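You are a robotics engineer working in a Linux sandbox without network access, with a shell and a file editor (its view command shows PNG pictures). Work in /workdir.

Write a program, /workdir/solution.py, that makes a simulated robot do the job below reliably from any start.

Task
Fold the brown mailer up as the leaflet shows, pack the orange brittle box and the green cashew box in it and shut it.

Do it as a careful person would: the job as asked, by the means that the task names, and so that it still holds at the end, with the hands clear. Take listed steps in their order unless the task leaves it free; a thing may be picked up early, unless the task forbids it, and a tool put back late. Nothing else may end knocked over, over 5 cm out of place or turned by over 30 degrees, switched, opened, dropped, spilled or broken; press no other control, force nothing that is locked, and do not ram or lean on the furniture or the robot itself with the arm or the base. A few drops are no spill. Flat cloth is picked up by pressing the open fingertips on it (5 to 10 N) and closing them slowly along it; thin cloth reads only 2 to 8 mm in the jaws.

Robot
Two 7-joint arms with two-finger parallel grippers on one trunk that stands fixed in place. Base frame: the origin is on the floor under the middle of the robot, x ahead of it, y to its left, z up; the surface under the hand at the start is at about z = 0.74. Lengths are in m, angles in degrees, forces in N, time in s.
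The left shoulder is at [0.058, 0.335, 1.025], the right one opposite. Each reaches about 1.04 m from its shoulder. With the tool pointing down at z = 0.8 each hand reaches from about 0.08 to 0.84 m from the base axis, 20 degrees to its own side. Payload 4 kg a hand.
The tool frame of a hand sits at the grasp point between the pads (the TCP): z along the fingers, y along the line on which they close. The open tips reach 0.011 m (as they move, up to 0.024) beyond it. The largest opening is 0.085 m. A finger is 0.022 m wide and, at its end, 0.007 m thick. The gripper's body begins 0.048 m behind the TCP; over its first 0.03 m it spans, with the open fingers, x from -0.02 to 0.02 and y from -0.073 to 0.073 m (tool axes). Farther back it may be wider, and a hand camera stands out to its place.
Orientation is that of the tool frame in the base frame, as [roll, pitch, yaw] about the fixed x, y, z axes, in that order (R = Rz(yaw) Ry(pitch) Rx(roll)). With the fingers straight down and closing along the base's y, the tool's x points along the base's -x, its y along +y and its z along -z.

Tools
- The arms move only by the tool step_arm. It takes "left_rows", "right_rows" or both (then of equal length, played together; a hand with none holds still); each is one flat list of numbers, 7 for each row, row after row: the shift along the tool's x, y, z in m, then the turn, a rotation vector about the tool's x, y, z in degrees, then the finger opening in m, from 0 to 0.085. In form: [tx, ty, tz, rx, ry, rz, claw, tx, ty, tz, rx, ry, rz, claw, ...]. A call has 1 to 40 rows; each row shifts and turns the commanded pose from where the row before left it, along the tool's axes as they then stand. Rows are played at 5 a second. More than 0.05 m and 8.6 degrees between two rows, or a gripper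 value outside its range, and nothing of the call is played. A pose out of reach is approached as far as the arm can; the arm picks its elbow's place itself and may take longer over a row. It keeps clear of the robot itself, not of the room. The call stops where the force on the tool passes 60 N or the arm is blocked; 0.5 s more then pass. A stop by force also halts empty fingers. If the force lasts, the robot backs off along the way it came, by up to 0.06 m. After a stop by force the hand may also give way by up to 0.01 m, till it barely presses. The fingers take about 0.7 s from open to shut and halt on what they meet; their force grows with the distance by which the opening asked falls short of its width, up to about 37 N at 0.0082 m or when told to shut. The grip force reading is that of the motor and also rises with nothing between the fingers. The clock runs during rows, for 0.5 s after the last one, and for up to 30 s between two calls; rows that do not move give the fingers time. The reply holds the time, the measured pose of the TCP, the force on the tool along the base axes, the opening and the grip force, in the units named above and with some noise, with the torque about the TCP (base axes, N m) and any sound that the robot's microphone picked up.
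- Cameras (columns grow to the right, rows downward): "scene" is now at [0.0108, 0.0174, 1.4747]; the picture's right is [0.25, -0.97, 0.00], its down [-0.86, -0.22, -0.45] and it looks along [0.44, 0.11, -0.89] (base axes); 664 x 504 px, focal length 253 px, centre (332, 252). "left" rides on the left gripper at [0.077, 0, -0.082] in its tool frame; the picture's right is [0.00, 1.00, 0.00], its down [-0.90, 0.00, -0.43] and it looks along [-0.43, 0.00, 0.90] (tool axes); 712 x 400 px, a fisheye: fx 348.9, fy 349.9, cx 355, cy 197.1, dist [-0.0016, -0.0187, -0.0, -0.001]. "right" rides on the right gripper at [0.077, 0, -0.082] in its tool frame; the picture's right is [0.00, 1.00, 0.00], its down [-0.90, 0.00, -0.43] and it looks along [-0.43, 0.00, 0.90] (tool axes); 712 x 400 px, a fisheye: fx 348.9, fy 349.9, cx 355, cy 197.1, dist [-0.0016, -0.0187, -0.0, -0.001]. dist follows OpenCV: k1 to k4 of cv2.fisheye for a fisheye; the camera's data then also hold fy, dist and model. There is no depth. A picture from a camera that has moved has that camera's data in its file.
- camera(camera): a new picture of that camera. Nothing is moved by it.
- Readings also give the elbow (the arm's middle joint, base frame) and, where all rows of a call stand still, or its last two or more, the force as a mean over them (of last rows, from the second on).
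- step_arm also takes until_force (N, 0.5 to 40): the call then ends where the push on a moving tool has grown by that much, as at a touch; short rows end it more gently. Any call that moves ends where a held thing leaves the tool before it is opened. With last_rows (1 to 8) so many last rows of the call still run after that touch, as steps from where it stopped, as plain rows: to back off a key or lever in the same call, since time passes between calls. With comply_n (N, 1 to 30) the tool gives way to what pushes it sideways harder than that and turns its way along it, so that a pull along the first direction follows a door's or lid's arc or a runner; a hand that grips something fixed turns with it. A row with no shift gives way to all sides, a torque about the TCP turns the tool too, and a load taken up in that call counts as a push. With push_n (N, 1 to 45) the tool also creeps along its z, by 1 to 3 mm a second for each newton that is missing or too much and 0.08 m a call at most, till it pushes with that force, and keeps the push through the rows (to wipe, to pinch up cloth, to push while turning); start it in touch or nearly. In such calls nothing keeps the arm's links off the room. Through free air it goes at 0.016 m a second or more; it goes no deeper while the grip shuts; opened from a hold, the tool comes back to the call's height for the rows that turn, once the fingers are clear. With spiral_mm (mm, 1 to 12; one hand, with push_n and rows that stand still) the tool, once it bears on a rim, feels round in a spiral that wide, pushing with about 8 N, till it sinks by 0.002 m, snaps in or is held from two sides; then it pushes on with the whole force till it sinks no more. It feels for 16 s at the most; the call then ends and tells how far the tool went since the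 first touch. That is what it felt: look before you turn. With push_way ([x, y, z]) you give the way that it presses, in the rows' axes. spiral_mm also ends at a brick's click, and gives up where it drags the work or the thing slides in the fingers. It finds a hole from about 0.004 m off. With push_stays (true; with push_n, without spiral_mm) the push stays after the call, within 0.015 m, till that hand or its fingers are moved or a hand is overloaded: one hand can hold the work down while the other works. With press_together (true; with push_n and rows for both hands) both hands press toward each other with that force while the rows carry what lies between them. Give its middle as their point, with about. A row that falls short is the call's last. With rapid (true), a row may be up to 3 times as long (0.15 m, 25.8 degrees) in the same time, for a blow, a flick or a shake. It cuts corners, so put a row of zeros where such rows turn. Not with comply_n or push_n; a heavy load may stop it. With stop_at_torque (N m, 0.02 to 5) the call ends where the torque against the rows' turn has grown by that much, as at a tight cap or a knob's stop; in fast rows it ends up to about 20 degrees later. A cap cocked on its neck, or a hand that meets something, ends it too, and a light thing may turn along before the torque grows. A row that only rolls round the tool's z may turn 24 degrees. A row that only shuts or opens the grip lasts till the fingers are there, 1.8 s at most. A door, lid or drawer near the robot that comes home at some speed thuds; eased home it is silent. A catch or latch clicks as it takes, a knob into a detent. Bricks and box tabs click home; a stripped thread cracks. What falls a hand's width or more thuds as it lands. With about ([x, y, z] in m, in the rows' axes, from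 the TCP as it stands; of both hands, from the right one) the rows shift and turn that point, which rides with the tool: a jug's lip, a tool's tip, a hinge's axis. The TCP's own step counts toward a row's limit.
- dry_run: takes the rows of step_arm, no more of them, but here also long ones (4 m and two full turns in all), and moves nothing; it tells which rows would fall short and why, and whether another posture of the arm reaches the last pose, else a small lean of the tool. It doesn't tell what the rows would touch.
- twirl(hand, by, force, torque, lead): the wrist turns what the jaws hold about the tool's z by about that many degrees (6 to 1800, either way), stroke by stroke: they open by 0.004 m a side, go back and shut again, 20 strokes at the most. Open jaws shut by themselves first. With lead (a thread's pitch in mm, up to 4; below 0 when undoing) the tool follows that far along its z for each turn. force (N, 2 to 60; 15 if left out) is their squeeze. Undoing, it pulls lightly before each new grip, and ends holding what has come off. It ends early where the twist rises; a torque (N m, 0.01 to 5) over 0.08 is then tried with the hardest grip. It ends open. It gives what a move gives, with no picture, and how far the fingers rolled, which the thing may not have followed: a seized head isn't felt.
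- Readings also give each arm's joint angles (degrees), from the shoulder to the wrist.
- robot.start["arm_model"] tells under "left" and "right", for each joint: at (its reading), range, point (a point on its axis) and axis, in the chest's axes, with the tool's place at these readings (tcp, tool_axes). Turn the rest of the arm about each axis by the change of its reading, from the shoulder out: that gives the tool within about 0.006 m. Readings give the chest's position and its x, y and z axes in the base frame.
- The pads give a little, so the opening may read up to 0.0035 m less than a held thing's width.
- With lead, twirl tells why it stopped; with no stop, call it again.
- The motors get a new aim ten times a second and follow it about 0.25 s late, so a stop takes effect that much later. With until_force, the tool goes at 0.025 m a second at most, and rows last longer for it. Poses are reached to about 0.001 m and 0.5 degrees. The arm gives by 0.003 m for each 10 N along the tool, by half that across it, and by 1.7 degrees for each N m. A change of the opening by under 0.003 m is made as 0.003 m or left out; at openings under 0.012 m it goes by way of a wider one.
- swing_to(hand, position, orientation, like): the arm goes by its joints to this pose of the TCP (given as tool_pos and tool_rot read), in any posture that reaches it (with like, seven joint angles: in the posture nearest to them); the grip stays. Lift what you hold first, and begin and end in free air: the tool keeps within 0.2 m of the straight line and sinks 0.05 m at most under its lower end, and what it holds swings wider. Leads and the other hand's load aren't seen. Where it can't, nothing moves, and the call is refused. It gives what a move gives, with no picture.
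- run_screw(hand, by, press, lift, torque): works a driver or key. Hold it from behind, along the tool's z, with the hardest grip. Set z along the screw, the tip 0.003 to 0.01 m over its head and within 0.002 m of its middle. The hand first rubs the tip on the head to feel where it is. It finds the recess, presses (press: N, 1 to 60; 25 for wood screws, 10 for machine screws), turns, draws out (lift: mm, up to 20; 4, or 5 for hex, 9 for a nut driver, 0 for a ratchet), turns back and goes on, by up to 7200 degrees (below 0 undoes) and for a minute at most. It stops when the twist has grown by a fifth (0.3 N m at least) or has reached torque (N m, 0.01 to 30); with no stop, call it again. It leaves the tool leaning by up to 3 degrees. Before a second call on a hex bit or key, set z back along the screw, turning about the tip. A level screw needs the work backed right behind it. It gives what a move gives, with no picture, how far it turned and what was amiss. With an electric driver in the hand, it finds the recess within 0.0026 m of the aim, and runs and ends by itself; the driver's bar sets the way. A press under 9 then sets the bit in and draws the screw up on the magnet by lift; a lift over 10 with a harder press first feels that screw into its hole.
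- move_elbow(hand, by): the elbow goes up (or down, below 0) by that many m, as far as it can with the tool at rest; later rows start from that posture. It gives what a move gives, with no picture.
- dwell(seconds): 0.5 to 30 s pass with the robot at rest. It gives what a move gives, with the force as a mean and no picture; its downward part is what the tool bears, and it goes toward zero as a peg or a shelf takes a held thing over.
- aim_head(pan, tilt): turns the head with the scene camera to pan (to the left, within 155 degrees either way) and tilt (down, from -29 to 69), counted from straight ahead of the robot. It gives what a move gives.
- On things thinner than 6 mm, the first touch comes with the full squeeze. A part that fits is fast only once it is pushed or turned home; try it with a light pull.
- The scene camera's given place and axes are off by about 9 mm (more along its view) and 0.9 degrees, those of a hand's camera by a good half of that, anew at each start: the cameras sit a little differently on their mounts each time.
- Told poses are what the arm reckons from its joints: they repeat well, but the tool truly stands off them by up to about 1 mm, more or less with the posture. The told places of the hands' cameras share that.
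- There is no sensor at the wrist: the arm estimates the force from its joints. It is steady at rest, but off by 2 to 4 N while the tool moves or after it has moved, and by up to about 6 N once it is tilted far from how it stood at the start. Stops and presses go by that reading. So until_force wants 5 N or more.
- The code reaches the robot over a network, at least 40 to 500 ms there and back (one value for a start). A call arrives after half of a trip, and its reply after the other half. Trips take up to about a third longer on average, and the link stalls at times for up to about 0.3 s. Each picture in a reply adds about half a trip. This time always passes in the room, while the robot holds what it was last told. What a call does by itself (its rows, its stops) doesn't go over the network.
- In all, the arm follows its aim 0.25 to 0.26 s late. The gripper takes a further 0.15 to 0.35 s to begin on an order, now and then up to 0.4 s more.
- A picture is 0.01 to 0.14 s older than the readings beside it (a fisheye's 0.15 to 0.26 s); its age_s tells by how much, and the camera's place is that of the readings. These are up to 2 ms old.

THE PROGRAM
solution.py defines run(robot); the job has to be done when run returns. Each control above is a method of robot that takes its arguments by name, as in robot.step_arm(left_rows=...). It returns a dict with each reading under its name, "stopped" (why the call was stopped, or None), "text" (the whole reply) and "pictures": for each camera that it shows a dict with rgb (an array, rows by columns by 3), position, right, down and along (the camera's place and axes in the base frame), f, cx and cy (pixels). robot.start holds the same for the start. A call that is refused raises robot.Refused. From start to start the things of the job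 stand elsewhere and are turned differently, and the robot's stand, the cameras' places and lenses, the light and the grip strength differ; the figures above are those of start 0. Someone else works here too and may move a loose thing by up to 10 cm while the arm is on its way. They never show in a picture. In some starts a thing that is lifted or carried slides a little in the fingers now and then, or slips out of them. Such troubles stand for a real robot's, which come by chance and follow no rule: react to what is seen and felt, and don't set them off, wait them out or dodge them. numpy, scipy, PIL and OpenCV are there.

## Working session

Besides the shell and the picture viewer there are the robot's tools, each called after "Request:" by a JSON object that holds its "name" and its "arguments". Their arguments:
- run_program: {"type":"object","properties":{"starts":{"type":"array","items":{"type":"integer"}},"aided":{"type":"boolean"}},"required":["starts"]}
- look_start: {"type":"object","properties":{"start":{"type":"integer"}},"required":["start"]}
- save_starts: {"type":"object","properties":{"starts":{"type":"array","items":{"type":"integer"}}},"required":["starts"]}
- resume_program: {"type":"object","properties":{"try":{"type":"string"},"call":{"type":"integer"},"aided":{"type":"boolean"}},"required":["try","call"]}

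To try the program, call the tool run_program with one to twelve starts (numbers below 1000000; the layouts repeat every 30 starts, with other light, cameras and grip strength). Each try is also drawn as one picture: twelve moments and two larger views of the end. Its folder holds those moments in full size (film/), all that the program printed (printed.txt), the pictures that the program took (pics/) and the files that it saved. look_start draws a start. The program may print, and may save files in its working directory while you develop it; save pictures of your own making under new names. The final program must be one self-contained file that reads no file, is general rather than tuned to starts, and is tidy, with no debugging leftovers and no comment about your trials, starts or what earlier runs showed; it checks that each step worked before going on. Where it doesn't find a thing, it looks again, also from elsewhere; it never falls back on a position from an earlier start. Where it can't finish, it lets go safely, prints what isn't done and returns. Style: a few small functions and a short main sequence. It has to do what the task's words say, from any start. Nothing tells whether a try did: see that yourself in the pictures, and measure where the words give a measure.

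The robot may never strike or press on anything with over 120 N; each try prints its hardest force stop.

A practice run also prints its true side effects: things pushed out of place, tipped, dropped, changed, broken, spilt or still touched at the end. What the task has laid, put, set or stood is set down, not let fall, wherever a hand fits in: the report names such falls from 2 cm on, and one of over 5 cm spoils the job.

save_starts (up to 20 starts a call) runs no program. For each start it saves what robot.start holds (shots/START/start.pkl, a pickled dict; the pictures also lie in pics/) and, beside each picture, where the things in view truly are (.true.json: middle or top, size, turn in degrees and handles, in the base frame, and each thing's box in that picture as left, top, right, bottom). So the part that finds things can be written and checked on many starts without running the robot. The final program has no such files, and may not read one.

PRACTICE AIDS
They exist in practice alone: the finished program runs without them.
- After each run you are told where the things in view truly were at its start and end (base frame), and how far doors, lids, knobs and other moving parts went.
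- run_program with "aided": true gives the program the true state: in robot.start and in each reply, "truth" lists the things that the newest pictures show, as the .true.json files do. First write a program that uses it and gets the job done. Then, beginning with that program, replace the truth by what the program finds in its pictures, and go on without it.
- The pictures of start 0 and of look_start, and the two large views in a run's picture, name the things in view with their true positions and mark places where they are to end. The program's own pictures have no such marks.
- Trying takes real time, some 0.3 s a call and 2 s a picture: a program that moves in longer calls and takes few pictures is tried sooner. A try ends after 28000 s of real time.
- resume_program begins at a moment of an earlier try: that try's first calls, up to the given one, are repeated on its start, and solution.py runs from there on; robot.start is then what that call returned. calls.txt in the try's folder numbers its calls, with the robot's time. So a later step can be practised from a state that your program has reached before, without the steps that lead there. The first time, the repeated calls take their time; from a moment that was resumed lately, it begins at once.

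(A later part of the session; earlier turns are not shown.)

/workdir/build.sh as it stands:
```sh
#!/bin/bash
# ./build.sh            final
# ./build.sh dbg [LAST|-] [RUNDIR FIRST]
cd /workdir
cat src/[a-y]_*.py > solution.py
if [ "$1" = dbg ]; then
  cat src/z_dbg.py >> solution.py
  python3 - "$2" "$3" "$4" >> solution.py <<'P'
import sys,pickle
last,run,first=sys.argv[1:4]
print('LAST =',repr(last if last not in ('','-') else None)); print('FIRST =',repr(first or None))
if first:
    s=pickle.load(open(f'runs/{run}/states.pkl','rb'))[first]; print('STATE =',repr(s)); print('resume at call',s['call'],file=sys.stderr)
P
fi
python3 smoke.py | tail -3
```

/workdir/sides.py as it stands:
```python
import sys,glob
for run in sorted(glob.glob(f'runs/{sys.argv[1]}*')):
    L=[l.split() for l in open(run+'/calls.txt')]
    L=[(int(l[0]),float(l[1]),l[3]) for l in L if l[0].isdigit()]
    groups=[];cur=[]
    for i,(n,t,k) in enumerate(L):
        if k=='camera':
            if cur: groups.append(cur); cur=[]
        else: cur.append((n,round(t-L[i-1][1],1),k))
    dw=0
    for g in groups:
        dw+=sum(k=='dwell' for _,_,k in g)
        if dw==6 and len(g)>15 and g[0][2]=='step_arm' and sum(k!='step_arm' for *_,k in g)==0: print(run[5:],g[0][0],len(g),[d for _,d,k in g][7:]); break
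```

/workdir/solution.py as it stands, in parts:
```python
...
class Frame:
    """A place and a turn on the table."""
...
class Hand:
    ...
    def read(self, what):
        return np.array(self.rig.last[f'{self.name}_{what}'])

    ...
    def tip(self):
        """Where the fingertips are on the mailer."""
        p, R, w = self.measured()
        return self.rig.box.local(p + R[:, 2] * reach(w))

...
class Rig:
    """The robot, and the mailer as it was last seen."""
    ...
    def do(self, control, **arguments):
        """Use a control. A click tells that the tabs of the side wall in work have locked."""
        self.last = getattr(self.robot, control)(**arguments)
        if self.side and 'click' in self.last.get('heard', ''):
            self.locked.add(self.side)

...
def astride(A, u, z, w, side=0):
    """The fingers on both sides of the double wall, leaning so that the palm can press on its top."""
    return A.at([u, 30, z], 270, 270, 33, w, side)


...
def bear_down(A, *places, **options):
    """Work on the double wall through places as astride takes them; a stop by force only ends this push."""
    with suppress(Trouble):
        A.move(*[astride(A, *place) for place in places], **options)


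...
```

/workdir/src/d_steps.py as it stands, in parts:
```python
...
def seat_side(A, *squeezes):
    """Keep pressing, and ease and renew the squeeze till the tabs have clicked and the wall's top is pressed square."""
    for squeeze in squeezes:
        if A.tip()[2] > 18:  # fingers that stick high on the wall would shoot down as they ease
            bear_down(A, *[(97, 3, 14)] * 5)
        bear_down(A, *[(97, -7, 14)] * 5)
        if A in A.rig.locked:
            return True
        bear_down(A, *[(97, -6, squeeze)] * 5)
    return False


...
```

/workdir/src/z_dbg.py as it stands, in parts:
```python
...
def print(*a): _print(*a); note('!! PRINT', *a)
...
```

```bash
cd /workdir; python3 sides.py 097 | cut -c1-120; grep -n camera runs/097_start248/calls.txt | cut -d: -f1 | tr '\n' ' '
```

```text
097_start240 128 18 [4.0, 3.6, 3.1, 2.0, 2.7, 1.6, 1.6, 0.8, 1.4, 2.0, 3.3]
097_start241 129 18 [4.1, 3.7, 3.0, 2.6, 2.7, 1.6, 1.8, 0.8, 1.5, 1.9, 3.2]
097_start242 129 19 [1.0, 1.6, 4.0, 3.5, 3.1, 2.5, 2.6, 1.6, 2.3, 1.4, 1.8, 3.3]
097_start243 129 19 [1.8, 4.2, 3.9, 3.1, 2.8, 2.8, 1.7, 1.8, 1.7, 1.6, 2.0, 3.4]
097_start245 128 20 [3.9, 3.6, 2.9, 2.6, 2.6, 1.5, 2.2, 1.5, 1.5, 2.8, 1.4, 1.8, 3.1]
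097_start247 129 18 [4.2, 3.8, 3.1, 2.7, 3.2, 1.8, 1.7, 0.9, 1.6, 1.9, 3.4]
097_start248 128 32 [1.6, 4.0, 3.6, 2.9, 2.9, 3.0, 1.6, 2.2, 1.6, 0.8, 3.3, 1.9, 2.6, 2.0, 3.5, 2.0, 2.8, 1.6, 1.4, 2.8,
097_start255 129 20 [4.2, 3.9, 3.2, 2.9, 2.5, 2.4, 2.2, 1.8, 1.9, 1.0, 1.6, 2.1, 3.4]
097_start263 159 20 [1.8, 4.1, 3.7, 3.0, 2.1, 2.7, 1.6, 1.9, 1.8, 3.1, 1.5, 1.8, 3.3]
097_start266 134 21 [1.9, 4.4, 4.0, 3.5, 2.4, 3.0, 2.0, 2.4, 1.7, 1.4, 4.0, 1.8, 2.2, 3.6]
097_start268 128 21 [1.8, 4.1, 3.9, 3.1, 2.4, 1.6, 2.0, 2.5, 1.9, 1.7, 1.9, 1.6, 1.9, 3.4]
6 7 8 12 13 14 16 17 18 20 21 23 24 25 38 39 40 50 51 52 65 66 67 76 77 78 92 93 94 108 109 110 114 115 116 125 126 127 160 161 162 169 170 171 180 181 182 205 206 207 208 210 215 221 223 224 225 226 228 233 238 240 241 242 252 253 254 268 269 270 287 288 289 301 302 303 309 310 311 
```

```bash
cd /workdir && ./build.sh >/dev/null && cat > exp_sq.py <<'P'


def run(robot):
    rig = Rig(robot); H, A = rig.hands
    def truth():
        seen = {}
        for c in ('scene', 'right', 'left'):
            for t in robot.camera(camera=c).get('truth') or []: seen[t['name'][13:]] = t
        return seen
    m = truth()['']; rig.box = Frame(*m['centre'][:2], m['yaw'])
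    A.aim = astride(A, 97, -7, 14)
    rig.locked = {A}; rig.side = A
    def say(n): print(n, A.tip().round(), (A.read('force') @ rig.box.R).round(), A.read('width'), rig.last['stopped'], rig.last.get('heard'), [t and t['now'] for t in map(truth().get, ('right wall top', 'right inner wall', 'right outer wall', 'front wall', 'back wall', 'right front ear', 'right back ear'))])
    say('start')
    rig.do('dwell', seconds=2); say('dwell')
    bear_down(A, *[(97, -7, 20)] * 5); say('w20')
    bear_down(A, *[(99, 10, 14)] * 3); say('ease')
    bear_down(A, (97, -7, 14), step=0.004); say('again')
    bear_down(A, (99, 10, 14), (100, 22, 20), (100, 27, 32), (100, 27, 32)); say('relief')
P
cat exp_sq.py >> solution.py
```

```text
(no output)
```

Request:
{"name": "resume_program", "arguments": {"try": "097_start248", "call": 156, "aided": true}}

```text
start 248: the program ran to its end; ended at 400 s after 26 calls; force stops 0; side effects: none; picture: runs/098_start248/film.png
truly, at the start (base frame, m): brown mailer middle [0.422, -0.005, 0.741], turned -102.0 degrees; orange brittle box middle [0.392, 0.426, 0.749], turned 37.0 degrees; brown mailer inside top [0.426, -0.006, 0.743], turned -102.0 degrees; green cashew box middle [0.452, 0.295, 0.75], turned 138.0 degrees; leaflet middle [0.707, 0.359, 0.873], turned -87.0 degrees; brown mailer front wall middle [0.331, 0.014, 0.741], turned to 0.0 degrees (shut 90.0, open 0.0); brown mailer right front ear middle [0.306, -0.111, 0.741], turned to -0.0 degrees (shut 90.0, open 0.0); brown mailer right outer wall middle [0.394, -0.137, 0.741], turned to 0.0 degrees (shut 90.0, open 0.0); brown mailer back wall middle [0.513, -0.024, 0.741], turned to -0.0 degrees (shut 90.0, open 0.0); brown mailer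 left inner wall middle [0.463, 0.195, 0.741], turned to 0.0 degrees (shut 90.0, open 0.0); brown mailer left front ear middle [0.358, 0.138, 0.741], turned to -0.0 degrees (shut 90.0, open 0.0); brown mailer right wall top middle [0.387, -0.172, 0.741], turned to 0.0 degrees (shut 90.0, open 0.0); brown mailer left outer wall middle [0.449, 0.127, 0.741], turned to 0.0 degrees (shut 90.0, open 0.0); brown mailer right back ear middle [0.485, -0.149, 0.741], turned to 0.0 degrees (shut 90.0, open 0.0); brown mailer left wall top middle [0.456, 0.161, 0.741], turned to 0.0 degrees (shut 90.0, open 0.0); brown mailer right inner wall middle [0.38, -0.205, 0.741], turned to 0.0 degrees (shut 90.0, open 0.0)
truly, at the end (base frame, m): brown mailer middle [0.49, -0.218, 0.741], turned -90.0 degrees; brown mailer inside top [0.494, -0.218, 0.743], turned -90.0 degrees; green cashew box middle [0.452, 0.295, 0.75], turned 138.0 degrees; brown mailer right outer wall middle [0.49, -0.322, 0.773], turned to 89.6 degrees (shut 90.0, open 0.0); brown mailer right inner wall middle [0.49, -0.315, 0.773], turned to 86.5 degrees (shut 90.0, open 0.0); brown mailer right back ear middle [0.525, -0.318, 0.773], turned to 89.5 degrees (shut 90.0, open 0.0); brown mailer right wall top middle [0.49, -0.319, 0.804], turned to 92.8 degrees (shut 90.0, open 0.0); brown mailer right front ear middle [0.455, -0.319, 0.773], turned to 89.5 degrees (shut 90.0, open 0.0); brown mailer left front ear middle [0.454, -0.115, 0.773], turned to 82.2 degrees (shut 90.0, open 0.0); brown mailer left lid wing middle [0.557, -0.103, 0.865], turned to -1.0 degrees (shut 90.0, open 0.0); brown mailer left back ear middle [0.525, -0.116, 0.773], turned to 85.1 degrees (shut 90.0, open 0.0); brown mailer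 right lid wing middle [0.558, -0.334, 0.865], turned to -1.4 degrees (shut 90.0, open 0.0); brown mailer back wall middle [0.552, -0.218, 0.773], turned to 87.9 degrees (shut 90.0, open 0.0); brown mailer left outer wall middle [0.489, -0.083, 0.742], turned to 0.0 degrees (shut 90.0, open 0.0); brown mailer front wall middle [0.427, -0.219, 0.773], turned to 87.8 degrees (shut 90.0, open 0.0); brown mailer lid middle [0.557, -0.218, 0.864], turned to -0.7 degrees (shut 90.0, open 0.0)
truly, parts that move: brown mailer front wall turns from 90 (shut) to 0 (open) degrees: 0 at the start, 0 to 136.8 on the way, 87.8 at the end; brown mailer right front ear turns from 90 (shut) to 0 (open) degrees: -0 at the start, -4.4 to 149.8 on the way, 89.5 at the end; brown mailer right outer wall turns from 90 (shut) to 0 (open) degrees: 0 at the start, -3.6 to 90.5 on the way, 89.6 at the end; brown mailer back wall turns from 90 (shut) to 0 (open) degrees: -0 at the start, -0 to 138.8 on the way, 87.9 at the end; brown mailer left inner wall turns from 90 (shut) to 0 (open) degrees: 0 at the start, -0.1 to 0 on the way, -0.1 at the end; brown mailer left front ear turns from 90 (shut) to 0 (open) degrees: -0 at the start, -4.4 to 150.2 on the way, 82.2 at the end; brown mailer right wall top turns from 90 (shut) to 0 (open) degrees: 0 at the start, -0.1 to 93.9 on the way, 92.8 at the end; brown mailer left outer wall turns from 90 (shut) to 0 (open) degrees: 0 at the start, 0 to 0.9 on the way, 0 at the end
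start [97. 30. 11.] [10. -8. 46.] 0.0144 None click, click [84.5, 95.9, 90.4, 84.0, 84.0, 90.1, 90.1]
dwell [97. 30. 10.] [ 9. -7. 46.] 0.0144 None None [90.7, 89.7, 90.4, 84.7, 84.7, 90.1, 90.1]
w20 [95. 31. 10.] [ 4. -4. 42.] 0.0205 None None [93.8, 86.6, 90.4, 87.7, 87.6, 90.0, 90.1]
ease [97. 31. 12.] [0. 1. 9.] 0.0144 None None [92.7, 86.6, 89.6, 87.8, 87.8, 89.5, 89.5]
again [96. 30. 10.] [ 7. -7. 44.] 0.0144 None None [93.9, 86.5, 90.4, 87.8, 87.8, 90.0, 90.0]
relief [98. 30. 25.] [-1. -2.  1.] 0.0315 None None [92.8, 86.5, 89.6, 87.8, 87.9, 89.5, 89.5]
```

```bash
cd /workdir && python3 - <<'P'
p='src/d_steps.py'; s=open(p).read()
s=s.replace('''    """Keep pressing, and ease and renew the squeeze till the tabs have clicked and the wall's top is pressed square."""
''','''    """Keep pressing, and ease and renew the squeeze till the tabs click home; then press the wall's top square."""
''')
s=s.replace("""        if A in A.rig.locked:
            return True
""","""        if A in A.rig.locked:
            bear_down(A, *[(97, -7, 20)] * 15)
            return True
""")
open(p,'w').write(s)
P
./build.sh && diff keep/solution_final_d.py solution.py; cp solution.py keep/solution_final_e.py; rm -rf keep/src_099; cp -r src keep/src_099
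```

```text
The mailer is folded, packed and shut.
smoke ok 198
712c712
<     """Keep pressing, and ease and renew the squeeze till the tabs have clicked and the wall's top is pressed square."""
---
>     """Keep pressing, and ease and renew the squeeze till the tabs click home; then press the wall's top square."""
717a718
>             bear_down(A, *[(97, -7, 20)] * 15)
```

Request:
{"name": "run_program", "arguments": {"starts": [278,293,276,249,250,251,252,254,256,258,261,269]}}

```text
start 278: the program ran to its end; ended at 800 s after 307 calls; force stops 0; side effects: none; picture: runs/099_start278/film.png
truly, at the start (base frame, m): brown mailer middle [0.422, -0.005, 0.741], turned -102.0 degrees; orange brittle box middle [0.392, 0.426, 0.749], turned 37.0 degrees; brown mailer inside top [0.426, -0.006, 0.743], turned -102.0 degrees; green cashew box middle [0.452, 0.295, 0.75], turned 138.0 degrees; brown mailer front wall middle [0.331, 0.013, 0.741], turned to 0.0 degrees (shut 90.0, open 0.0); brown mailer right front ear middle [0.306, -0.111, 0.741], turned to -0.0 degrees (shut 90.0, open 0.0); brown mailer right outer wall middle [0.394, -0.138, 0.741], turned to 0.0 degrees (shut 90.0, open 0.0); brown mailer back wall middle [0.513, -0.024, 0.741], turned to -0.0 degrees (shut 90.0, open 0.0); brown mailer right wall top middle [0.387, -0.172, 0.741], turned to 0.0 degrees (shut 90.0, open 0.0); brown mailer left front ear middle [0.358, 0.138, 0.741], turned to -0.0 degrees (shut 90.0, open 0.0); brown mailer left outer wall middle [0.449, 0.127, 0.741], turned to 0.0 degrees (shut 90.0, open 0.0); brown mailer right back ear middle [0.485, -0.149, 0.741], turned to 0.0 degrees (shut 90.0, open 0.0); brown mailer right inner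 wall middle [0.38, -0.205, 0.741], turned to 0.0 degrees (shut 90.0, open 0.0); brown mailer left wall top middle [0.456, 0.161, 0.741], turned to 0.0 degrees (shut 90.0, open 0.0); leaflet middle [0.707, 0.358, 0.873], turned -87.0 degrees; brown mailer left back ear middle [0.537, 0.101, 0.741], turned to 0.0 degrees (shut 90.0, open 0.0)
truly, at the end (base frame, m): brown mailer left wall top middle [0.442, -0.124, 0.805], turned to 89.9 degrees (shut 90.0, open 0.0); brown mailer right wall top middle [0.444, -0.324, 0.805], turned to 90.4 degrees (shut 90.0, open 0.0); brown mailer left outer wall middle [0.442, -0.12, 0.773], turned to 89.6 degrees (shut 90.0, open 0.0); brown mailer right outer wall middle [0.444, -0.327, 0.773], turned to 89.6 degrees (shut 90.0, open 0.0); brown mailer left lid wing middle [0.442, -0.132, 0.779], turned to 91.2 degrees (shut 90.0, open 0.0); brown mailer right lid wing middle [0.445, -0.315, 0.779], turned to 91.3 degrees (shut 90.0, open 0.0); brown mailer left inner wall middle [0.442, -0.127, 0.774], turned to 89.5 degrees (shut 90.0, open 0.0); brown mailer right inner wall middle [0.444, -0.32, 0.773], turned to 89.0 degrees (shut 90.0, open 0.0); brown mailer lid middle [0.443, -0.224, 0.802], turned to 91.0 degrees (shut 90.0, open 0.0); brown mailer front wall middle [0.381, -0.225, 0.773], turned to 89.2 degrees (shut 90.0, open 0.0); brown mailer tuck flap middle [0.384, -0.225, 0.772], turned to 88.6 degrees (shut 90.0, open 0.0); brown mailer back wall middle [0.504, -0.223, 0.773], turned to 91.2 degrees (shut 90.0, open 0.0)
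truly, parts that move: brown mailer front wall turns from 90 (shut) to 0 (open) degrees: 0 at the start, 0 to 136.5 on the way, 89.2 at the end; brown mailer right front ear turns from 90 (shut) to 0 (open) degrees: -0 at the start, -3.7 to 149.4 on the way, 89.6 at the end; brown mailer right outer wall turns from 90 (shut) to 0 (open) degrees: 0 at the start, -3.8 to 90.5 on the way, 89.6 at the end; brown mailer back wall turns from 90 (shut) to 0 (open) degrees: -0 at the start, -0 to 138.6 on the way, 91.2 at the end; brown mailer right wall top turns from 90 (shut) to 0 (open) degrees: 0 at the start, -0.1 to 93.8 on the way, 90.4 at the end; brown mailer left front ear turns from 90 (shut) to 0 (open) degrees: -0 at the start, -3.8 to 151.3 on the way, 89.5 at the end; brown mailer left outer wall turns from 90 (shut) to 0 (open) degrees: 0 at the start, -0.1 to 90.5 on the way, 89.6 at the end; brown mailer right back ear turns from 90 (shut) to 0 (open) degrees: 0 at the start, -6.8 to 147.6 on the way, 89.6 at the end
The mailer is folded, packed and shut.

start 293: the program ran to its end; ended at 798 s after 337 calls; force stops 0; side effects: none; picture: runs/099_start293/film.png
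truly, at the start (base frame, m): brown mailer middle [0.422, -0.135, 0.741], turned 162.0 degrees; orange brittle box middle [0.416, 0.129, 0.749], turned -28.0 degrees; brown mailer inside top [0.421, -0.139, 0.743], turned 162.0 degrees; green cashew box middle [0.499, 0.299, 0.75], turned -126.0 degrees; leaflet middle [0.684, 0.27, 0.873], turned -90.0 degrees; brown mailer left back ear middle [0.515, -0.261, 0.741], turned to 0.0 degrees (shut 90.0, open 0.0); brown mailer back wall middle [0.393, -0.223, 0.741], turned to -0.0 degrees (shut 90.0, open 0.0); brown mailer left lid wing middle [0.474, -0.347, 0.741], turned to 0.0 degrees (shut 90.0, open 0.0); brown mailer left outer wall middle [0.551, -0.177, 0.741], turned to 0.0 degrees (shut 90.0, open 0.0); brown mailer left wall top middle [0.584, -0.187, 0.741], turned to 0.0 degrees (shut 90.0, open 0.0); brown mailer lid middle [0.365, -0.31, 0.741], turned to -0.0 degrees (shut 90.0, open 0.0); brown mailer left inner wall middle [0.616, -0.198, 0.741], turned to 0.0 degrees (shut 90.0, open 0.0); brown mailer left front ear middle [0.572, -0.087, 0.741], turned to -0.0 degrees (shut 90.0, open 0.0); brown mailer tuck flap middle [0.338, -0.394, 0.741], turned to -0.0 degrees (shut 90.0, open 0.0); brown mailer front wall middle [0.451, -0.047, 0.741], turned to 0.0 degrees (shut 90.0, open 0.0); brown mailer right back ear middle [0.273, -0.182, 0.741], turned to 0.0 degrees (shut 90.0, open 0.0)
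truly, at the end (base frame, m): brown mailer right wall top middle [0.443, -0.328, 0.804], turned to 91.4 degrees (shut 90.0, open 0.0); brown mailer left wall top middle [0.437, -0.127, 0.805], turned to 90.0 degrees (shut 90.0, open 0.0); brown mailer right outer wall middle [0.443, -0.331, 0.773], turned to 89.6 degrees (shut 90.0, open 0.0); brown mailer left outer wall middle [0.437, -0.124, 0.773], turned to 89.6 degrees (shut 90.0, open 0.0); brown mailer right lid wing middle [0.443, -0.319, 0.779], turned to 91.4 degrees (shut 90.0, open 0.0); brown mailer left lid wing middle [0.437, -0.136, 0.779], turned to 91.3 degrees (shut 90.0, open 0.0); brown mailer right inner wall middle [0.443, -0.324, 0.773], turned to 88.0 degrees (shut 90.0, open 0.0); brown mailer left inner wall middle [0.437, -0.131, 0.773], turned to 89.3 degrees (shut 90.0, open 0.0); brown mailer lid middle [0.44, -0.228, 0.802], turned to 91.1 degrees (shut 90.0, open 0.0); brown mailer front wall middle [0.378, -0.229, 0.773], turned to 89.2 degrees (shut 90.0, open 0.0); brown mailer tuck flap middle [0.381, -0.229, 0.772], turned to 88.5 degrees (shut 90.0, open 0.0); brown mailer back wall middle [0.501, -0.226, 0.773], turned to 91.1 degrees (shut 90.0, open 0.0); leaflet middle [0.684, 0.27, 0.873], turned -90.0 degrees
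truly, parts that move: brown mailer left back ear turns from 90 (shut) to 0 (open) degrees: 0 at the start, -6 to 148.2 on the way, 89.6 at the end; brown mailer back wall turns from 90 (shut) to 0 (open) degrees: -0 at the start, -0 to 138.5 on the way, 91.1 at the end; brown mailer left lid wing turns from 90 (shut) to 0 (open) degrees: 0 at the start, -1.2 to 154 on the way, 91.3 at the end; brown mailer left outer wall turns from 90 (shut) to 0 (open) degrees: 0 at the start, -0.1 to 90.5 on the way, 89.6 at the end; brown mailer left wall top turns from 90 (shut) to 0 (open) degrees: 0 at the start, 0 to 92 on the way, 90 at the end; brown mailer lid turns from 90 (shut) to 0 (open) degrees: -0 at the start, -5.8 to 91.1 on the way, 91.1 at the end; brown mailer left inner wall turns from 90 (shut) to 0 (open) degrees: 0 at the start, 0 to 134.6 on the way, 89.3 at the end; brown mailer left front ear turns from 90 (shut) to 0 (open) degrees: -0 at the start, -3.5 to 148.4 on the way, 89.5 at the end
The mailer is folded, packed and shut.

start 276: the program ran to its end; ended at 884 s after 357 calls; force stops 1, the hardest at 60 N; side effects: none; picture: runs/099_start276/film.png
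truly, at the start (base frame, m): brown mailer middle [0.503, -0.119, 0.741], turned 114.0 degrees; orange brittle box middle [0.326, 0.246, 0.749], turned 53.0 degrees; brown mailer inside top [0.499, -0.121, 0.743], turned 114.0 degrees; green cashew box middle [0.496, 0.222, 0.75], turned 85.0 degrees; brown mailer left back ear middle [0.471, -0.273, 0.741], turned to 0.0 degrees (shut 90.0, open 0.0); brown mailer left outer wall middle [0.558, -0.242, 0.741], turned to 0.0 degrees (shut 90.0, open 0.0); brown mailer left wall top middle [0.572, -0.274, 0.741], turned to 0.0 degrees (shut 90.0, open 0.0); brown mailer back wall middle [0.417, -0.157, 0.741], turned to -0.0 degrees (shut 90.0, open 0.0); leaflet middle [0.684, 0.27, 0.873], turned -90.0 degrees; brown mailer left inner wall middle [0.586, -0.305, 0.741], turned to 0.0 degrees (shut 90.0, open 0.0); brown mailer left lid wing middle [0.38, -0.3, 0.741], turned to 0.0 degrees (shut 90.0, open 0.0); brown mailer left front ear middle [0.638, -0.198, 0.741], turned to -0.0 degrees (shut 90.0, open 0.0); brown mailer lid middle [0.334, -0.194, 0.741], turned to -0.0 degrees (shut 90.0, open 0.0); brown mailer front wall middle [0.587, -0.081, 0.741], turned to 0.0 degrees (shut 90.0, open 0.0); brown mailer right back ear middle [0.367, -0.04, 0.741], turned to 0.0 degrees (shut 90.0, open 0.0); brown mailer tuck flap middle [0.254, -0.23, 0.741], turned to -0.0 degrees (shut 90.0, open 0.0)
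truly, at the end (base frame, m): brown mailer right wall top middle [0.431, -0.327, 0.804], turned to 91.5 degrees (shut 90.0, open 0.0); brown mailer left wall top middle [0.436, -0.127, 0.804], turned to 91.0 degrees (shut 90.0, open 0.0); brown mailer right outer wall middle [0.43, -0.331, 0.773], turned to 89.6 degrees (shut 90.0, open 0.0); brown mailer right lid wing middle [0.431, -0.318, 0.779], turned to 92.5 degrees (shut 90.0, open 0.0); brown mailer left outer wall middle [0.436, -0.124, 0.773], turned to 89.6 degrees (shut 90.0, open 0.0); brown mailer right inner wall middle [0.431, -0.323, 0.773], turned to 87.9 degrees (shut 90.0, open 0.0); brown mailer left lid wing middle [0.436, -0.135, 0.779], turned to 90.3 degrees (shut 90.0, open 0.0); brown mailer left inner wall middle [0.436, -0.131, 0.773], turned to 88.4 degrees (shut 90.0, open 0.0); brown mailer lid middle [0.434, -0.227, 0.802], turned to 91.0 degrees (shut 90.0, open 0.0); brown mailer front wall middle [0.371, -0.225, 0.773], turned to 89.2 degrees (shut 90.0, open 0.0); brown mailer tuck flap middle [0.374, -0.226, 0.772], turned to 88.6 degrees (shut 90.0, open 0.0); brown mailer back wall middle [0.494, -0.229, 0.773], turned to 91.2 degrees (shut 90.0, open 0.0); leaflet middle [0.684, 0.27, 0.873], turned -90.0 degrees
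truly, parts that move: brown mailer left back ear turns from 90 (shut) to 0 (open) degrees: 0 at the start, -6.4 to 147.7 on the way, 89.6 at the end; brown mailer left outer wall turns from 90 (shut) to 0 (open) degrees: 0 at the start, 0 to 90.4 on the way, 89.6 at the end; brown mailer left wall top turns from 90 (shut) to 0 (open) degrees: 0 at the start, 0 to 97.9 on the way, 91 at the end; brown mailer back wall turns from 90 (shut) to 0 (open) degrees: -0 at the start, -0 to 138.7 on the way, 91.2 at the end; brown mailer left inner wall turns from 90 (shut) to 0 (open) degrees: 0 at the start, 0 to 108.1 on the way, 88.4 at the end; brown mailer left lid wing turns from 90 (shut) to 0 (open) degrees: 0 at the start, -1 to 152.6 on the way, 90.3 at the end; brown mailer left front ear turns from 90 (shut) to 0 (open) degrees: -0 at the start, -4.5 to 152.9 on the way, 89.5 at the end; brown mailer lid turns from 90 (shut) to 0 (open) degrees: -0 at the start, -3 to 91 on the way, 91 at the end
The mailer is folded, packed and shut.

start 249: the program ran to its end; ended at 768 s after 305 calls; force stops 0; side effects: none; picture: runs/099_start249/film.png
truly, at the start (base frame, m): brown mailer middle [0.471, -0.209, 0.741], turned -63.0 degrees; orange brittle box middle [0.427, 0.177, 0.749], turned -43.0 degrees; brown mailer inside top [0.474, -0.207, 0.743], turned -63.0 degrees; green cashew box middle [0.458, 0.299, 0.75], turned -138.0 degrees; brown mailer back wall middle [0.554, -0.166, 0.741], turned to -0.0 degrees (shut 90.0, open 0.0); leaflet middle [0.743, 0.243, 0.873], turned -95.0 degrees; brown mailer front wall middle [0.389, -0.251, 0.741], turned to 0.0 degrees (shut 90.0, open 0.0); brown mailer right outer wall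 middle [0.533, -0.329, 0.741], turned to 0.0 degrees (shut 90.0, open 0.0); brown mailer right back ear middle [0.611, -0.28, 0.741], turned to 0.0 degrees (shut 90.0, open 0.0); brown mailer left outer wall middle [0.409, -0.089, 0.741], turned to 0.0 degrees (shut 90.0, open 0.0); brown mailer left back ear middle [0.494, -0.054, 0.741], turned to 0.0 degrees (shut 90.0, open 0.0); brown mailer lid middle [0.635, -0.124, 0.741], turned to -0.0 degrees (shut 90.0, open 0.0); brown mailer right wall top middle [0.549, -0.36, 0.741], turned to 0.0 degrees (shut 90.0, open 0.0); brown mailer right front ear middle [0.448, -0.364, 0.741], turned to -0.0 degrees (shut 90.0, open 0.0); brown mailer left wall top middle [0.393, -0.058, 0.741], turned to 0.0 degrees (shut 90.0, open 0.0); brown mailer left front ear middle [0.331, -0.138, 0.741], turned to -0.0 degrees (shut 90.0, open 0.0)
truly, at the end (base frame, m): brown mailer left wall top middle [0.439, -0.121, 0.804], turned to 92.5 degrees (shut 90.0, open 0.0); brown mailer right wall top middle [0.442, -0.322, 0.804], turned to 90.8 degrees (shut 90.0, open 0.0); brown mailer left outer wall middle [0.439, -0.118, 0.773], turned to 89.6 degrees (shut 90.0, open 0.0); brown mailer left lid wing middle [0.439, -0.13, 0.779], turned to 91.6 degrees (shut 90.0, open 0.0); brown mailer left inner wall middle [0.439, -0.125, 0.773], turned to 86.8 degrees (shut 90.0, open 0.0); brown mailer right outer wall middle [0.442, -0.325, 0.773], turned to 89.6 degrees (shut 90.0, open 0.0); brown mailer right lid wing middle [0.442, -0.313, 0.779], turned to 91.3 degrees (shut 90.0, open 0.0); brown mailer right inner wall middle [0.442, -0.318, 0.773], turned to 88.6 degrees (shut 90.0, open 0.0); brown mailer lid middle [0.441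, -0.222, 0.802], turned to 90.9 degrees (shut 90.0, open 0.0); brown mailer front wall middle [0.378, -0.223, 0.773], turned to 89.2 degrees (shut 90.0, open 0.0); brown mailer tuck flap middle [0.381, -0.223, 0.772], turned to 88.7 degrees (shut 90.0, open 0.0); brown mailer back wall middle [0.501, -0.221, 0.773], turned to 91.2 degrees (shut 90.0, open 0.0); leaflet middle [0.743, 0.243, 0.873], turned -95.0 degrees
truly, parts that move: brown mailer back wall turns from 90 (shut) to 0 (open) degrees: -0 at the start, -0 to 139.2 on the way, 91.2 at the end; brown mailer front wall turns from 90 (shut) to 0 (open) degrees: 0 at the start, 0 to 137 on the way, 89.2 at the end; brown mailer right outer wall turns from 90 (shut) to 0 (open) degrees: 0 at the start, -3.8 to 90.5 on the way, 89.6 at the end; brown mailer right back ear turns from 90 (shut) to 0 (open) degrees: 0 at the start, -7.9 to 148.4 on the way, 89.6 at the end; brown mailer left outer wall turns from 90 (shut) to 0 (open) degrees: 0 at the start, 0 to 90.5 on the way, 89.6 at the end; brown mailer left back ear turns from 90 (shut) to 0 (open) degrees: 0 at the start, -6.8 to 147.7 on the way, 89.6 at the end; brown mailer lid turns from 90 (shut) to 0 (open) degrees: -0 at the start, -5.9 to 90.9 on the way, 90.9 at the end; brown mailer right wall top turns from 90 (shut) to 0 (open) degrees: 0 at the start, 0 to 94.1 on the way, 90.8 at the end
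The mailer is folded, packed and shut.

start 250: the program ran to its end; ended at 776 s after 305 calls; force stops 0; side effects: none; picture: runs/099_start250/film.png
truly, at the start (base frame, m): brown mailer middle [0.36, -0.123, 0.741], turned -82.0 degrees; orange brittle box middle [0.321, 0.172, 0.749], turned -175.0 degrees; brown mailer inside top [0.364, -0.122, 0.743], turned -82.0 degrees; green cashew box middle [0.379, 0.268, 0.75], turned 132.0 degrees; leaflet middle [0.628, 0.253, 0.873], turned -100.0 degrees; brown mailer right back ear middle [0.469, -0.236, 0.741], turned to 0.0 degrees (shut 90.0, open 0.0); brown mailer right lid wing middle [0.56, -0.211, 0.741], turned to 0.0 degrees (shut 90.0, open 0.0); brown mailer back wall middle [0.453, -0.109, 0.741], turned to -0.0 degrees (shut 90.0, open 0.0); brown mailer lid middle [0.543, -0.097, 0.741], turned to -0.0 degrees (shut 90.0, open 0.0); brown mailer right outer wall middle [0.379, -0.256, 0.741], turned to 0.0 degrees (shut 90.0, open 0.0); brown mailer right wall top middle [0.384, -0.291, 0.742], turned to 0.0 degrees (shut 90.0, open 0.0); brown mailer right inner wall middle [0.389, -0.325, 0.742], turned to 0.0 degrees (shut 90.0, open 0.0); brown mailer tuck flap middle [0.63, -0.084, 0.741], turned to -0.0 degrees (shut 90.0, open 0.0); brown mailer left lid wing middle [0.528, 0.018, 0.741], turned to -0.0 degrees (shut 90.0, open 0.0); brown mailer right front ear middle [0.287, -0.262, 0.742], turned to 0.0 degrees (shut 90.0, open 0.0); brown mailer left back ear middle [0.433, 0.016, 0.741], turned to 0.0 degrees (shut 90.0, open 0.0)
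truly, at the end (base frame, m): brown mailer right wall top middle [0.438, -0.325, 0.804], turned to 91.3 degrees (shut 90.0, open 0.0); brown mailer left wall top middle [0.441, -0.125, 0.804], turned to 92.2 degrees (shut 90.0, open 0.0); brown mailer right outer wall middle [0.438, -0.329, 0.773], turned to 89.6 degrees (shut 90.0, open 0.0); brown mailer left outer wall middle [0.441, -0.122, 0.773], turned to 89.6 degrees (shut 90.0, open 0.0); brown mailer right lid wing middle [0.438, -0.317, 0.779], turned to 90.4 degrees (shut 90.0, open 0.0); brown mailer right inner wall middle [0.438, -0.321, 0.773], turned to 88.0 degrees (shut 90.0, open 0.0); brown mailer left lid wing middle [0.441, -0.134, 0.779], turned to 92.0 degrees (shut 90.0, open 0.0); brown mailer left inner wall middle [0.441, -0.129, 0.773], turned to 87.2 degrees (shut 90.0, open 0.0); brown mailer lid middle [0.44, -0.225, 0.802], turned to 90.9 degrees (shut 90.0, open 0.0); brown mailer tuck flap middle [0.381, -0.224, 0.772], turned to 88.7 degrees (shut 90.0, open 0.0); brown mailer front wall middle [0.378, -0.224, 0.773], turned to 89.3 degrees (shut 90.0, open 0.0); brown mailer back wall middle [0.5, -0.226, 0.773], turned to 91.1 degrees (shut 90.0, open 0.0); leaflet middle [0.628, 0.253, 0.873], turned -100.0 degrees
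truly, parts that move: brown mailer right back ear turns from 90 (shut) to 0 (open) degrees: 0 at the start, -5.9 to 145.4 on the way, 89.6 at the end; brown mailer right lid wing turns from 90 (shut) to 0 (open) degrees: 0 at the start, 0 to 153.4 on the way, 90.4 at the end; brown mailer back wall turns from 90 (shut) to 0 (open) degrees: -0 at the start, -0 to 138.2 on the way, 91.1 at the end; brown mailer lid turns from 90 (shut) to 0 (open) degrees: -0 at the start, -7.2 to 90.9 on the way, 90.9 at the end; brown mailer right outer wall turns from 90 (shut) to 0 (open) degrees: 0 at the start, -3.6 to 90.5 on the way, 89.6 at the end; brown mailer right wall top turns from 90 (shut) to 0 (open) degrees: 0 at the start, -0.2 to 94.2 on the way, 91.3 at the end; brown mailer right inner wall turns from 90 (shut) to 0 (open) degrees: 0 at the start, 0 to 113.6 on the way, 88 at the end; brown mailer tuck flap turns from 90 (shut) to 0 (open) degrees: -0 at the start, -0 to 129.9 on the way, 88.7 at the end
The mailer is folded, packed and shut.

start 251: the program ran to its end; ended at 815 s after 309 calls; force stops 0; side effects: none; picture: runs/099_start251/film.png
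truly, at the start (base frame, m): brown mailer middle [0.46, -0.067, 0.741], turned -138.0 degrees; orange brittle box middle [0.415, 0.197, 0.749], turned 135.0 degrees; brown mailer inside top [0.462, -0.07, 0.743], turned -138.0 degrees; green cashew box middle [0.533, 0.265, 0.75], turned -49.0 degrees; brown mailer back wall middle [0.521, -0.137, 0.741], turned to -0.0 degrees (shut 90.0, open 0.0); brown mailer lid middle [0.582, -0.205, 0.741], turned to -0.0 degrees (shut 90.0, open 0.0); brown mailer left back ear middle [0.616, -0.051, 0.741], turned to 0.0 degrees (shut 90.0, open 0.0); brown mailer left lid wing middle [0.669, -0.129, 0.741], turned to 0.0 degrees (shut 90.0, open 0.0); brown mailer right back ear middle [0.425, -0.22, 0.741], turned to 0.0 degrees (shut 90.0, open 0.0); brown mailer left outer wall middle [0.561, 0.022, 0.741], turned to 0.0 degrees (shut 90.0, open 0.0); brown mailer right lid wing middle [0.496, -0.283, 0.741], turned to 0.0 degrees (shut 90.0, open 0.0); brown mailer right outer wall middle [0.359, -0.157, 0.741], turned to 0.0 degrees (shut 90.0, open 0.0); brown mailer left wall top middle [0.587, 0.045, 0.741], turned to 0.0 degrees (shut 90.0, open 0.0); brown mailer front wall middle [0.398, 0.002, 0.741], turned to 0.0 degrees (shut 90.0, open 0.0); brown mailer tuck flap middle [0.64, -0.271, 0.741], turned to -0.0 degrees (shut 90.0, open 0.0); brown mailer right wall top middle [0.332, -0.18, 0.741], turned to 0.0 degrees (shut 90.0, open 0.0)
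truly, at the end (base frame, m): brown mailer left wall top middle [0.436, -0.116, 0.804], turned to 92.2 degrees (shut 90.0, open 0.0); brown mailer right wall top middle [0.418, -0.316, 0.804], turned to 90.6 degrees (shut 90.0, open 0.0); brown mailer left outer wall middle [0.437, -0.113, 0.773], turned to 89.6 degrees (shut 90.0, open 0.0); brown mailer left lid wing middle [0.436, -0.125, 0.779], turned to 91.5 degrees (shut 90.0, open 0.0); brown mailer left inner wall middle [0.436, -0.12, 0.773], turned to 87.1 degrees (shut 90.0, open 0.0); brown mailer right outer wall middle [0.418, -0.319, 0.773], turned to 89.6 degrees (shut 90.0, open 0.0); brown mailer right lid wing middle [0.419, -0.307, 0.779], turned to 90.8 degrees (shut 90.0, open 0.0); brown mailer right inner wall middle [0.418, -0.312, 0.773], turned to 88.7 degrees (shut 90.0, open 0.0); brown mailer lid middle [0.427, -0.216, 0.803], turned to 90.7 degrees (shut 90.0, open 0.0); brown mailer tuck flap middle [0.368, -0.211, 0.772], turned to 88.9 degrees (shut 90.0, open 0.0); brown mailer front wall middle [0.365, -0.21, 0.773], turned to 89.2 degrees (shut 90.0, open 0.0); brown mailer back wall middle [0.488, -0.222, 0.773], turned to 91.2 degrees (shut 90.0, open 0.0)
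truly, parts that move: brown mailer back wall turns from 90 (shut) to 0 (open) degrees: -0 at the start, -0.1 to 137.9 on the way, 91.2 at the end; brown mailer lid turns from 90 (shut) to 0 (open) degrees: -0 at the start, -3 to 90.7 on the way, 90.7 at the end; brown mailer left back ear turns from 90 (shut) to 0 (open) degrees: 0 at the start, -5 to 148.5 on the way, 89.6 at the end; brown mailer left lid wing turns from 90 (shut) to 0 (open) degrees: 0 at the start, -0.4 to 154.4 on the way, 91.5 at the end; brown mailer right back ear turns from 90 (shut) to 0 (open) degrees: 0 at the start, -5.2 to 146.6 on the way, 89.6 at the end; brown mailer left outer wall turns from 90 (shut) to 0 (open) degrees: 0 at the start, -0.1 to 90.5 on the way, 89.6 at the end; brown mailer right lid wing turns from 90 (shut) to 0 (open) degrees: 0 at the start, 0 to 154.6 on the way, 90.8 at the end; brown mailer right outer wall turns from 90 (shut) to 0 (open) degrees: 0 at the start, -3.7 to 90.5 on the way, 89.6 at the end
The mailer is folded, packed and shut.

start 252: the program ran to its end; ended at 800 s after 330 calls; force stops 1, the hardest at 60 N; side effects: none; picture: runs/099_start252/film.png
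truly, at the start (base frame, m): brown mailer middle [0.34, -0.104, 0.741], turned -119.0 degrees; orange brittle box middle [0.345, 0.212, 0.749], turned -31.0 degrees; brown mailer inside top [0.343, -0.106, 0.743], turned -119.0 degrees; green cashew box middle [0.48, 0.23, 0.75], turned 43.0 degrees; leaflet middle [0.65, 0.259, 0.873], turned -91.0 degrees; brown mailer lid middle [0.501, -0.195, 0.741], turned to -0.0 degrees (shut 90.0, open 0.0); brown mailer left inner wall middle [0.44, 0.074, 0.741], turned to 0.0 degrees (shut 90.0, open 0.0); brown mailer tuck flap middle [0.577, -0.238, 0.741], turned to -0.0 degrees (shut 90.0, open 0.0); brown mailer back wall middle [0.421, -0.15, 0.741], turned to -0.0 degrees (shut 90.0, open 0.0); brown mailer right lid wing middle [0.445, -0.296, 0.741], turned to 0.0 degrees (shut 90.0, open 0.0); brown mailer left lid wing middle [0.558, -0.095, 0.741], turned to 0.0 degrees (shut 90.0, open 0.0); brown mailer left wall top middle [0.423, 0.044, 0.741], turned to 0.0 degrees (shut 90.0, open 0.0); brown mailer right back ear middle [0.357, -0.26, 0.741], turned to 0.0 degrees (shut 90.0, open 0.0); brown mailer left back ear middle [0.482, -0.038, 0.741], turned to 0.0 degrees (shut 90.0, open 0.0); brown mailer left outer wall middle [0.406, 0.013, 0.741], turned to 0.0 degrees (shut 90.0, open 0.0); brown mailer left front ear middle [0.322, 0.052, 0.741], turned to -0.0 degrees (shut 90.0, open 0.0)
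truly, at the end (base frame, m): brown mailer left wall top middle [0.441, -0.124, 0.804], turned to 90.9 degrees (shut 90.0, open 0.0); brown mailer right wall top middle [0.44, -0.324, 0.804], turned to 91.1 degrees (shut 90.0, open 0.0); brown mailer left outer wall middle [0.441, -0.12, 0.773], turned to 89.6 degrees (shut 90.0, open 0.0); brown mailer right outer wall middle [0.44, -0.328, 0.773], turned to 89.6 degrees (shut 90.0, open 0.0); brown mailer left lid wing middle [0.441, -0.132, 0.779], turned to 90.5 degrees (shut 90.0, open 0.0); brown mailer right lid wing middle [0.44, -0.316, 0.779], turned to 91.1 degrees (shut 90.0, open 0.0); brown mailer left inner wall middle [0.441, -0.128, 0.773], turned to 88.5 degrees (shut 90.0, open 0.0); brown mailer right inner wall middle [0.44, -0.32, 0.773], turned to 88.2 degrees (shut 90.0, open 0.0); brown mailer lid middle [0.441, -0.224, 0.802], turned to 91.1 degrees (shut 90.0, open 0.0); brown mailer front wall middle [0.378, -0.224, 0.773], turned to 89.3 degrees (shut 90.0, open 0.0); brown mailer tuck flap middle [0.381, -0.224, 0.772], turned to 88.5 degrees (shut 90.0, open 0.0); brown mailer back wall middle [0.501, -0.224, 0.773], turned to 91.1 degrees (shut 90.0, open 0.0); leaflet middle [0.65, 0.259, 0.873], turned -91.0 degrees
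truly, parts that move: brown mailer lid turns from 90 (shut) to 0 (open) degrees: -0 at the start, -5.9 to 91.1 on the way, 91.1 at the end; brown mailer left inner wall turns from 90 (shut) to 0 (open) degrees: 0 at the start, 0 to 134 on the way, 88.5 at the end; brown mailer tuck flap turns from 90 (shut) to 0 (open) degrees: -0 at the start, -0 to 129.6 on the way, 88.5 at the end; brown mailer back wall turns from 90 (shut) to 0 (open) degrees: -0 at the start, -0 to 139.6 on the way, 91.1 at the end; brown mailer right lid wing turns from 90 (shut) to 0 (open) degrees: 0 at the start, 0 to 154 on the way, 91.1 at the end; brown mailer left lid wing turns from 90 (shut) to 0 (open) degrees: 0 at the start, -0.3 to 152.3 on the way, 90.5 at the end; brown mailer left wall top turns from 90 (shut) to 0 (open) degrees: 0 at the start, 0 to 92.5 on the way, 90.9 at the end; brown mailer right back ear turns from 90 (shut) to 0 (open) degrees: 0 at the start, -9 to 147.4 on the way, 89.6 at the end
The mailer is folded, packed and shut.

start 254: the program ran to its end; ended at 774 s after 314 calls; force stops 0; side effects: none; picture: runs/099_start254/film.png
truly, at the start (base frame, m): brown mailer middle [0.467, -0.082, 0.741], turned -123.0 degrees; orange brittle box middle [0.425, 0.18, 0.749], turned 4.0 degrees; brown mailer inside top [0.471, -0.085, 0.743], turned -123.0 degrees; green cashew box middle [0.474, 0.286, 0.75], turned 61.0 degrees; brown mailer right outer wall middle [0.394, -0.196, 0.741], turned to 0.0 degrees (shut 90.0, open 0.0); brown mailer front wall middle [0.389, -0.032, 0.741], turned to 0.0 degrees (shut 90.0, open 0.0); brown mailer back wall middle [0.546, -0.133, 0.741], turned to -0.0 degrees (shut 90.0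, open 0.0); brown mailer right front ear middle [0.321, -0.14, 0.741], turned to -0.0 degrees (shut 90.0, open 0.0); brown mailer right back ear middle [0.475, -0.239, 0.741], turned to 0.0 degrees (shut 90.0, open 0.0); brown mailer right wall top middle [0.375, -0.225, 0.741], turned to 0.0 degrees (shut 90.0, open 0.0); brown mailer right inner wall middle [0.356, -0.254, 0.741], turned to 0.0 degrees (shut 90.0, open 0.0); brown mailer left outer wall middle [0.541, 0.031, 0.741], turned to 0.0 degrees (shut 90.0, open 0.0); brown mailer lid middle [0.622, -0.183, 0.741], turned to -0.0 degrees (shut 90.0, open 0.0); brown mailer left front ear middle [0.459, 0.074, 0.741], turned to -0.0 degrees (shut 90.0, open 0.0); brown mailer left back ear middle [0.613, -0.025, 0.741], turned to 0.0 degrees (shut 90.0, open 0.0); brown mailer right lid wing middle [0.56, -0.28, 0.741], turned to 0.0 degrees (shut 90.0, open 0.0)
truly, at the end (base frame, m): brown mailer left wall top middle [0.439, -0.125, 0.804], turned to 93.3 degrees (shut 90.0, open 0.0); brown mailer right wall top middle [0.439, -0.325, 0.805], turned to 90.3 degrees (shut 90.0, open 0.0); brown mailer left outer wall middle [0.439, -0.121, 0.773], turned to 89.6 degrees (shut 90.0, open 0.0); brown mailer right outer wall middle [0.439, -0.329, 0.773], turned to 89.6 degrees (shut 90.0, open 0.0); brown mailer left lid wing middle [0.439, -0.134, 0.779], turned to 91.5 degrees (shut 90.0, open 0.0); brown mailer right lid wing middle [0.439, -0.316, 0.779], turned to 91.8 degrees (shut 90.0, open 0.0); brown mailer left inner wall middle [0.439, -0.129, 0.773], turned to 86.0 degrees (shut 90.0, open 0.0); brown mailer right inner wall middle [0.439, -0.321, 0.773], turned to 89.1 degrees (shut 90.0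, open 0.0); brown mailer lid middle [0.439, -0.225, 0.802], turned to 90.9 degrees (shut 90.0, open 0.0); brown mailer tuck flap middle [0.38, -0.225, 0.772], turned to 88.8 degrees (shut 90.0, open 0.0); brown mailer front wall middle [0.377, -0.225, 0.773], turned to 89.2 degrees (shut 90.0, open 0.0); brown mailer back wall middle [0.5, -0.225, 0.773], turned to 91.2 degrees (shut 90.0, open 0.0)
truly, parts that move: brown mailer right outer wall turns from 90 (shut) to 0 (open) degrees: 0 at the start, -4.2 to 90.5 on the way, 89.6 at the end; brown mailer front wall turns from 90 (shut) to 0 (open) degrees: 0 at the start, 0 to 137.1 on the way, 89.2 at the end; brown mailer back wall turns from 90 (shut) to 0 (open) degrees: -0 at the start, -0 to 139.3 on the way, 91.2 at the end; brown mailer right front ear turns from 90 (shut) to 0 (open) degrees: -0 at the start, -5 to 151.7 on the way, 89.6 at the end; brown mailer right back ear turns from 90 (shut) to 0 (open) degrees: 0 at the start, -8.3 to 147.1 on the way, 89.6 at the end; brown mailer right wall top turns from 90 (shut) to 0 (open) degrees: 0 at the start, -0.2 to 93.7 on the way, 90.3 at the end; brown mailer right inner wall turns from 90 (shut) to 0 (open) degrees: 0 at the start, 0 to 137 on the way, 89.1 at the end; brown mailer left outer wall turns from 90 (shut) to 0 (open) degrees: 0 at the start, 0 to 90.5 on the way, 89.6 at the end
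The mailer is folded, packed and shut.

start 256: the program ran to its end; ended at 779 s after 300 calls; force stops 0; side effects: none; picture: runs/099_start256/film.png
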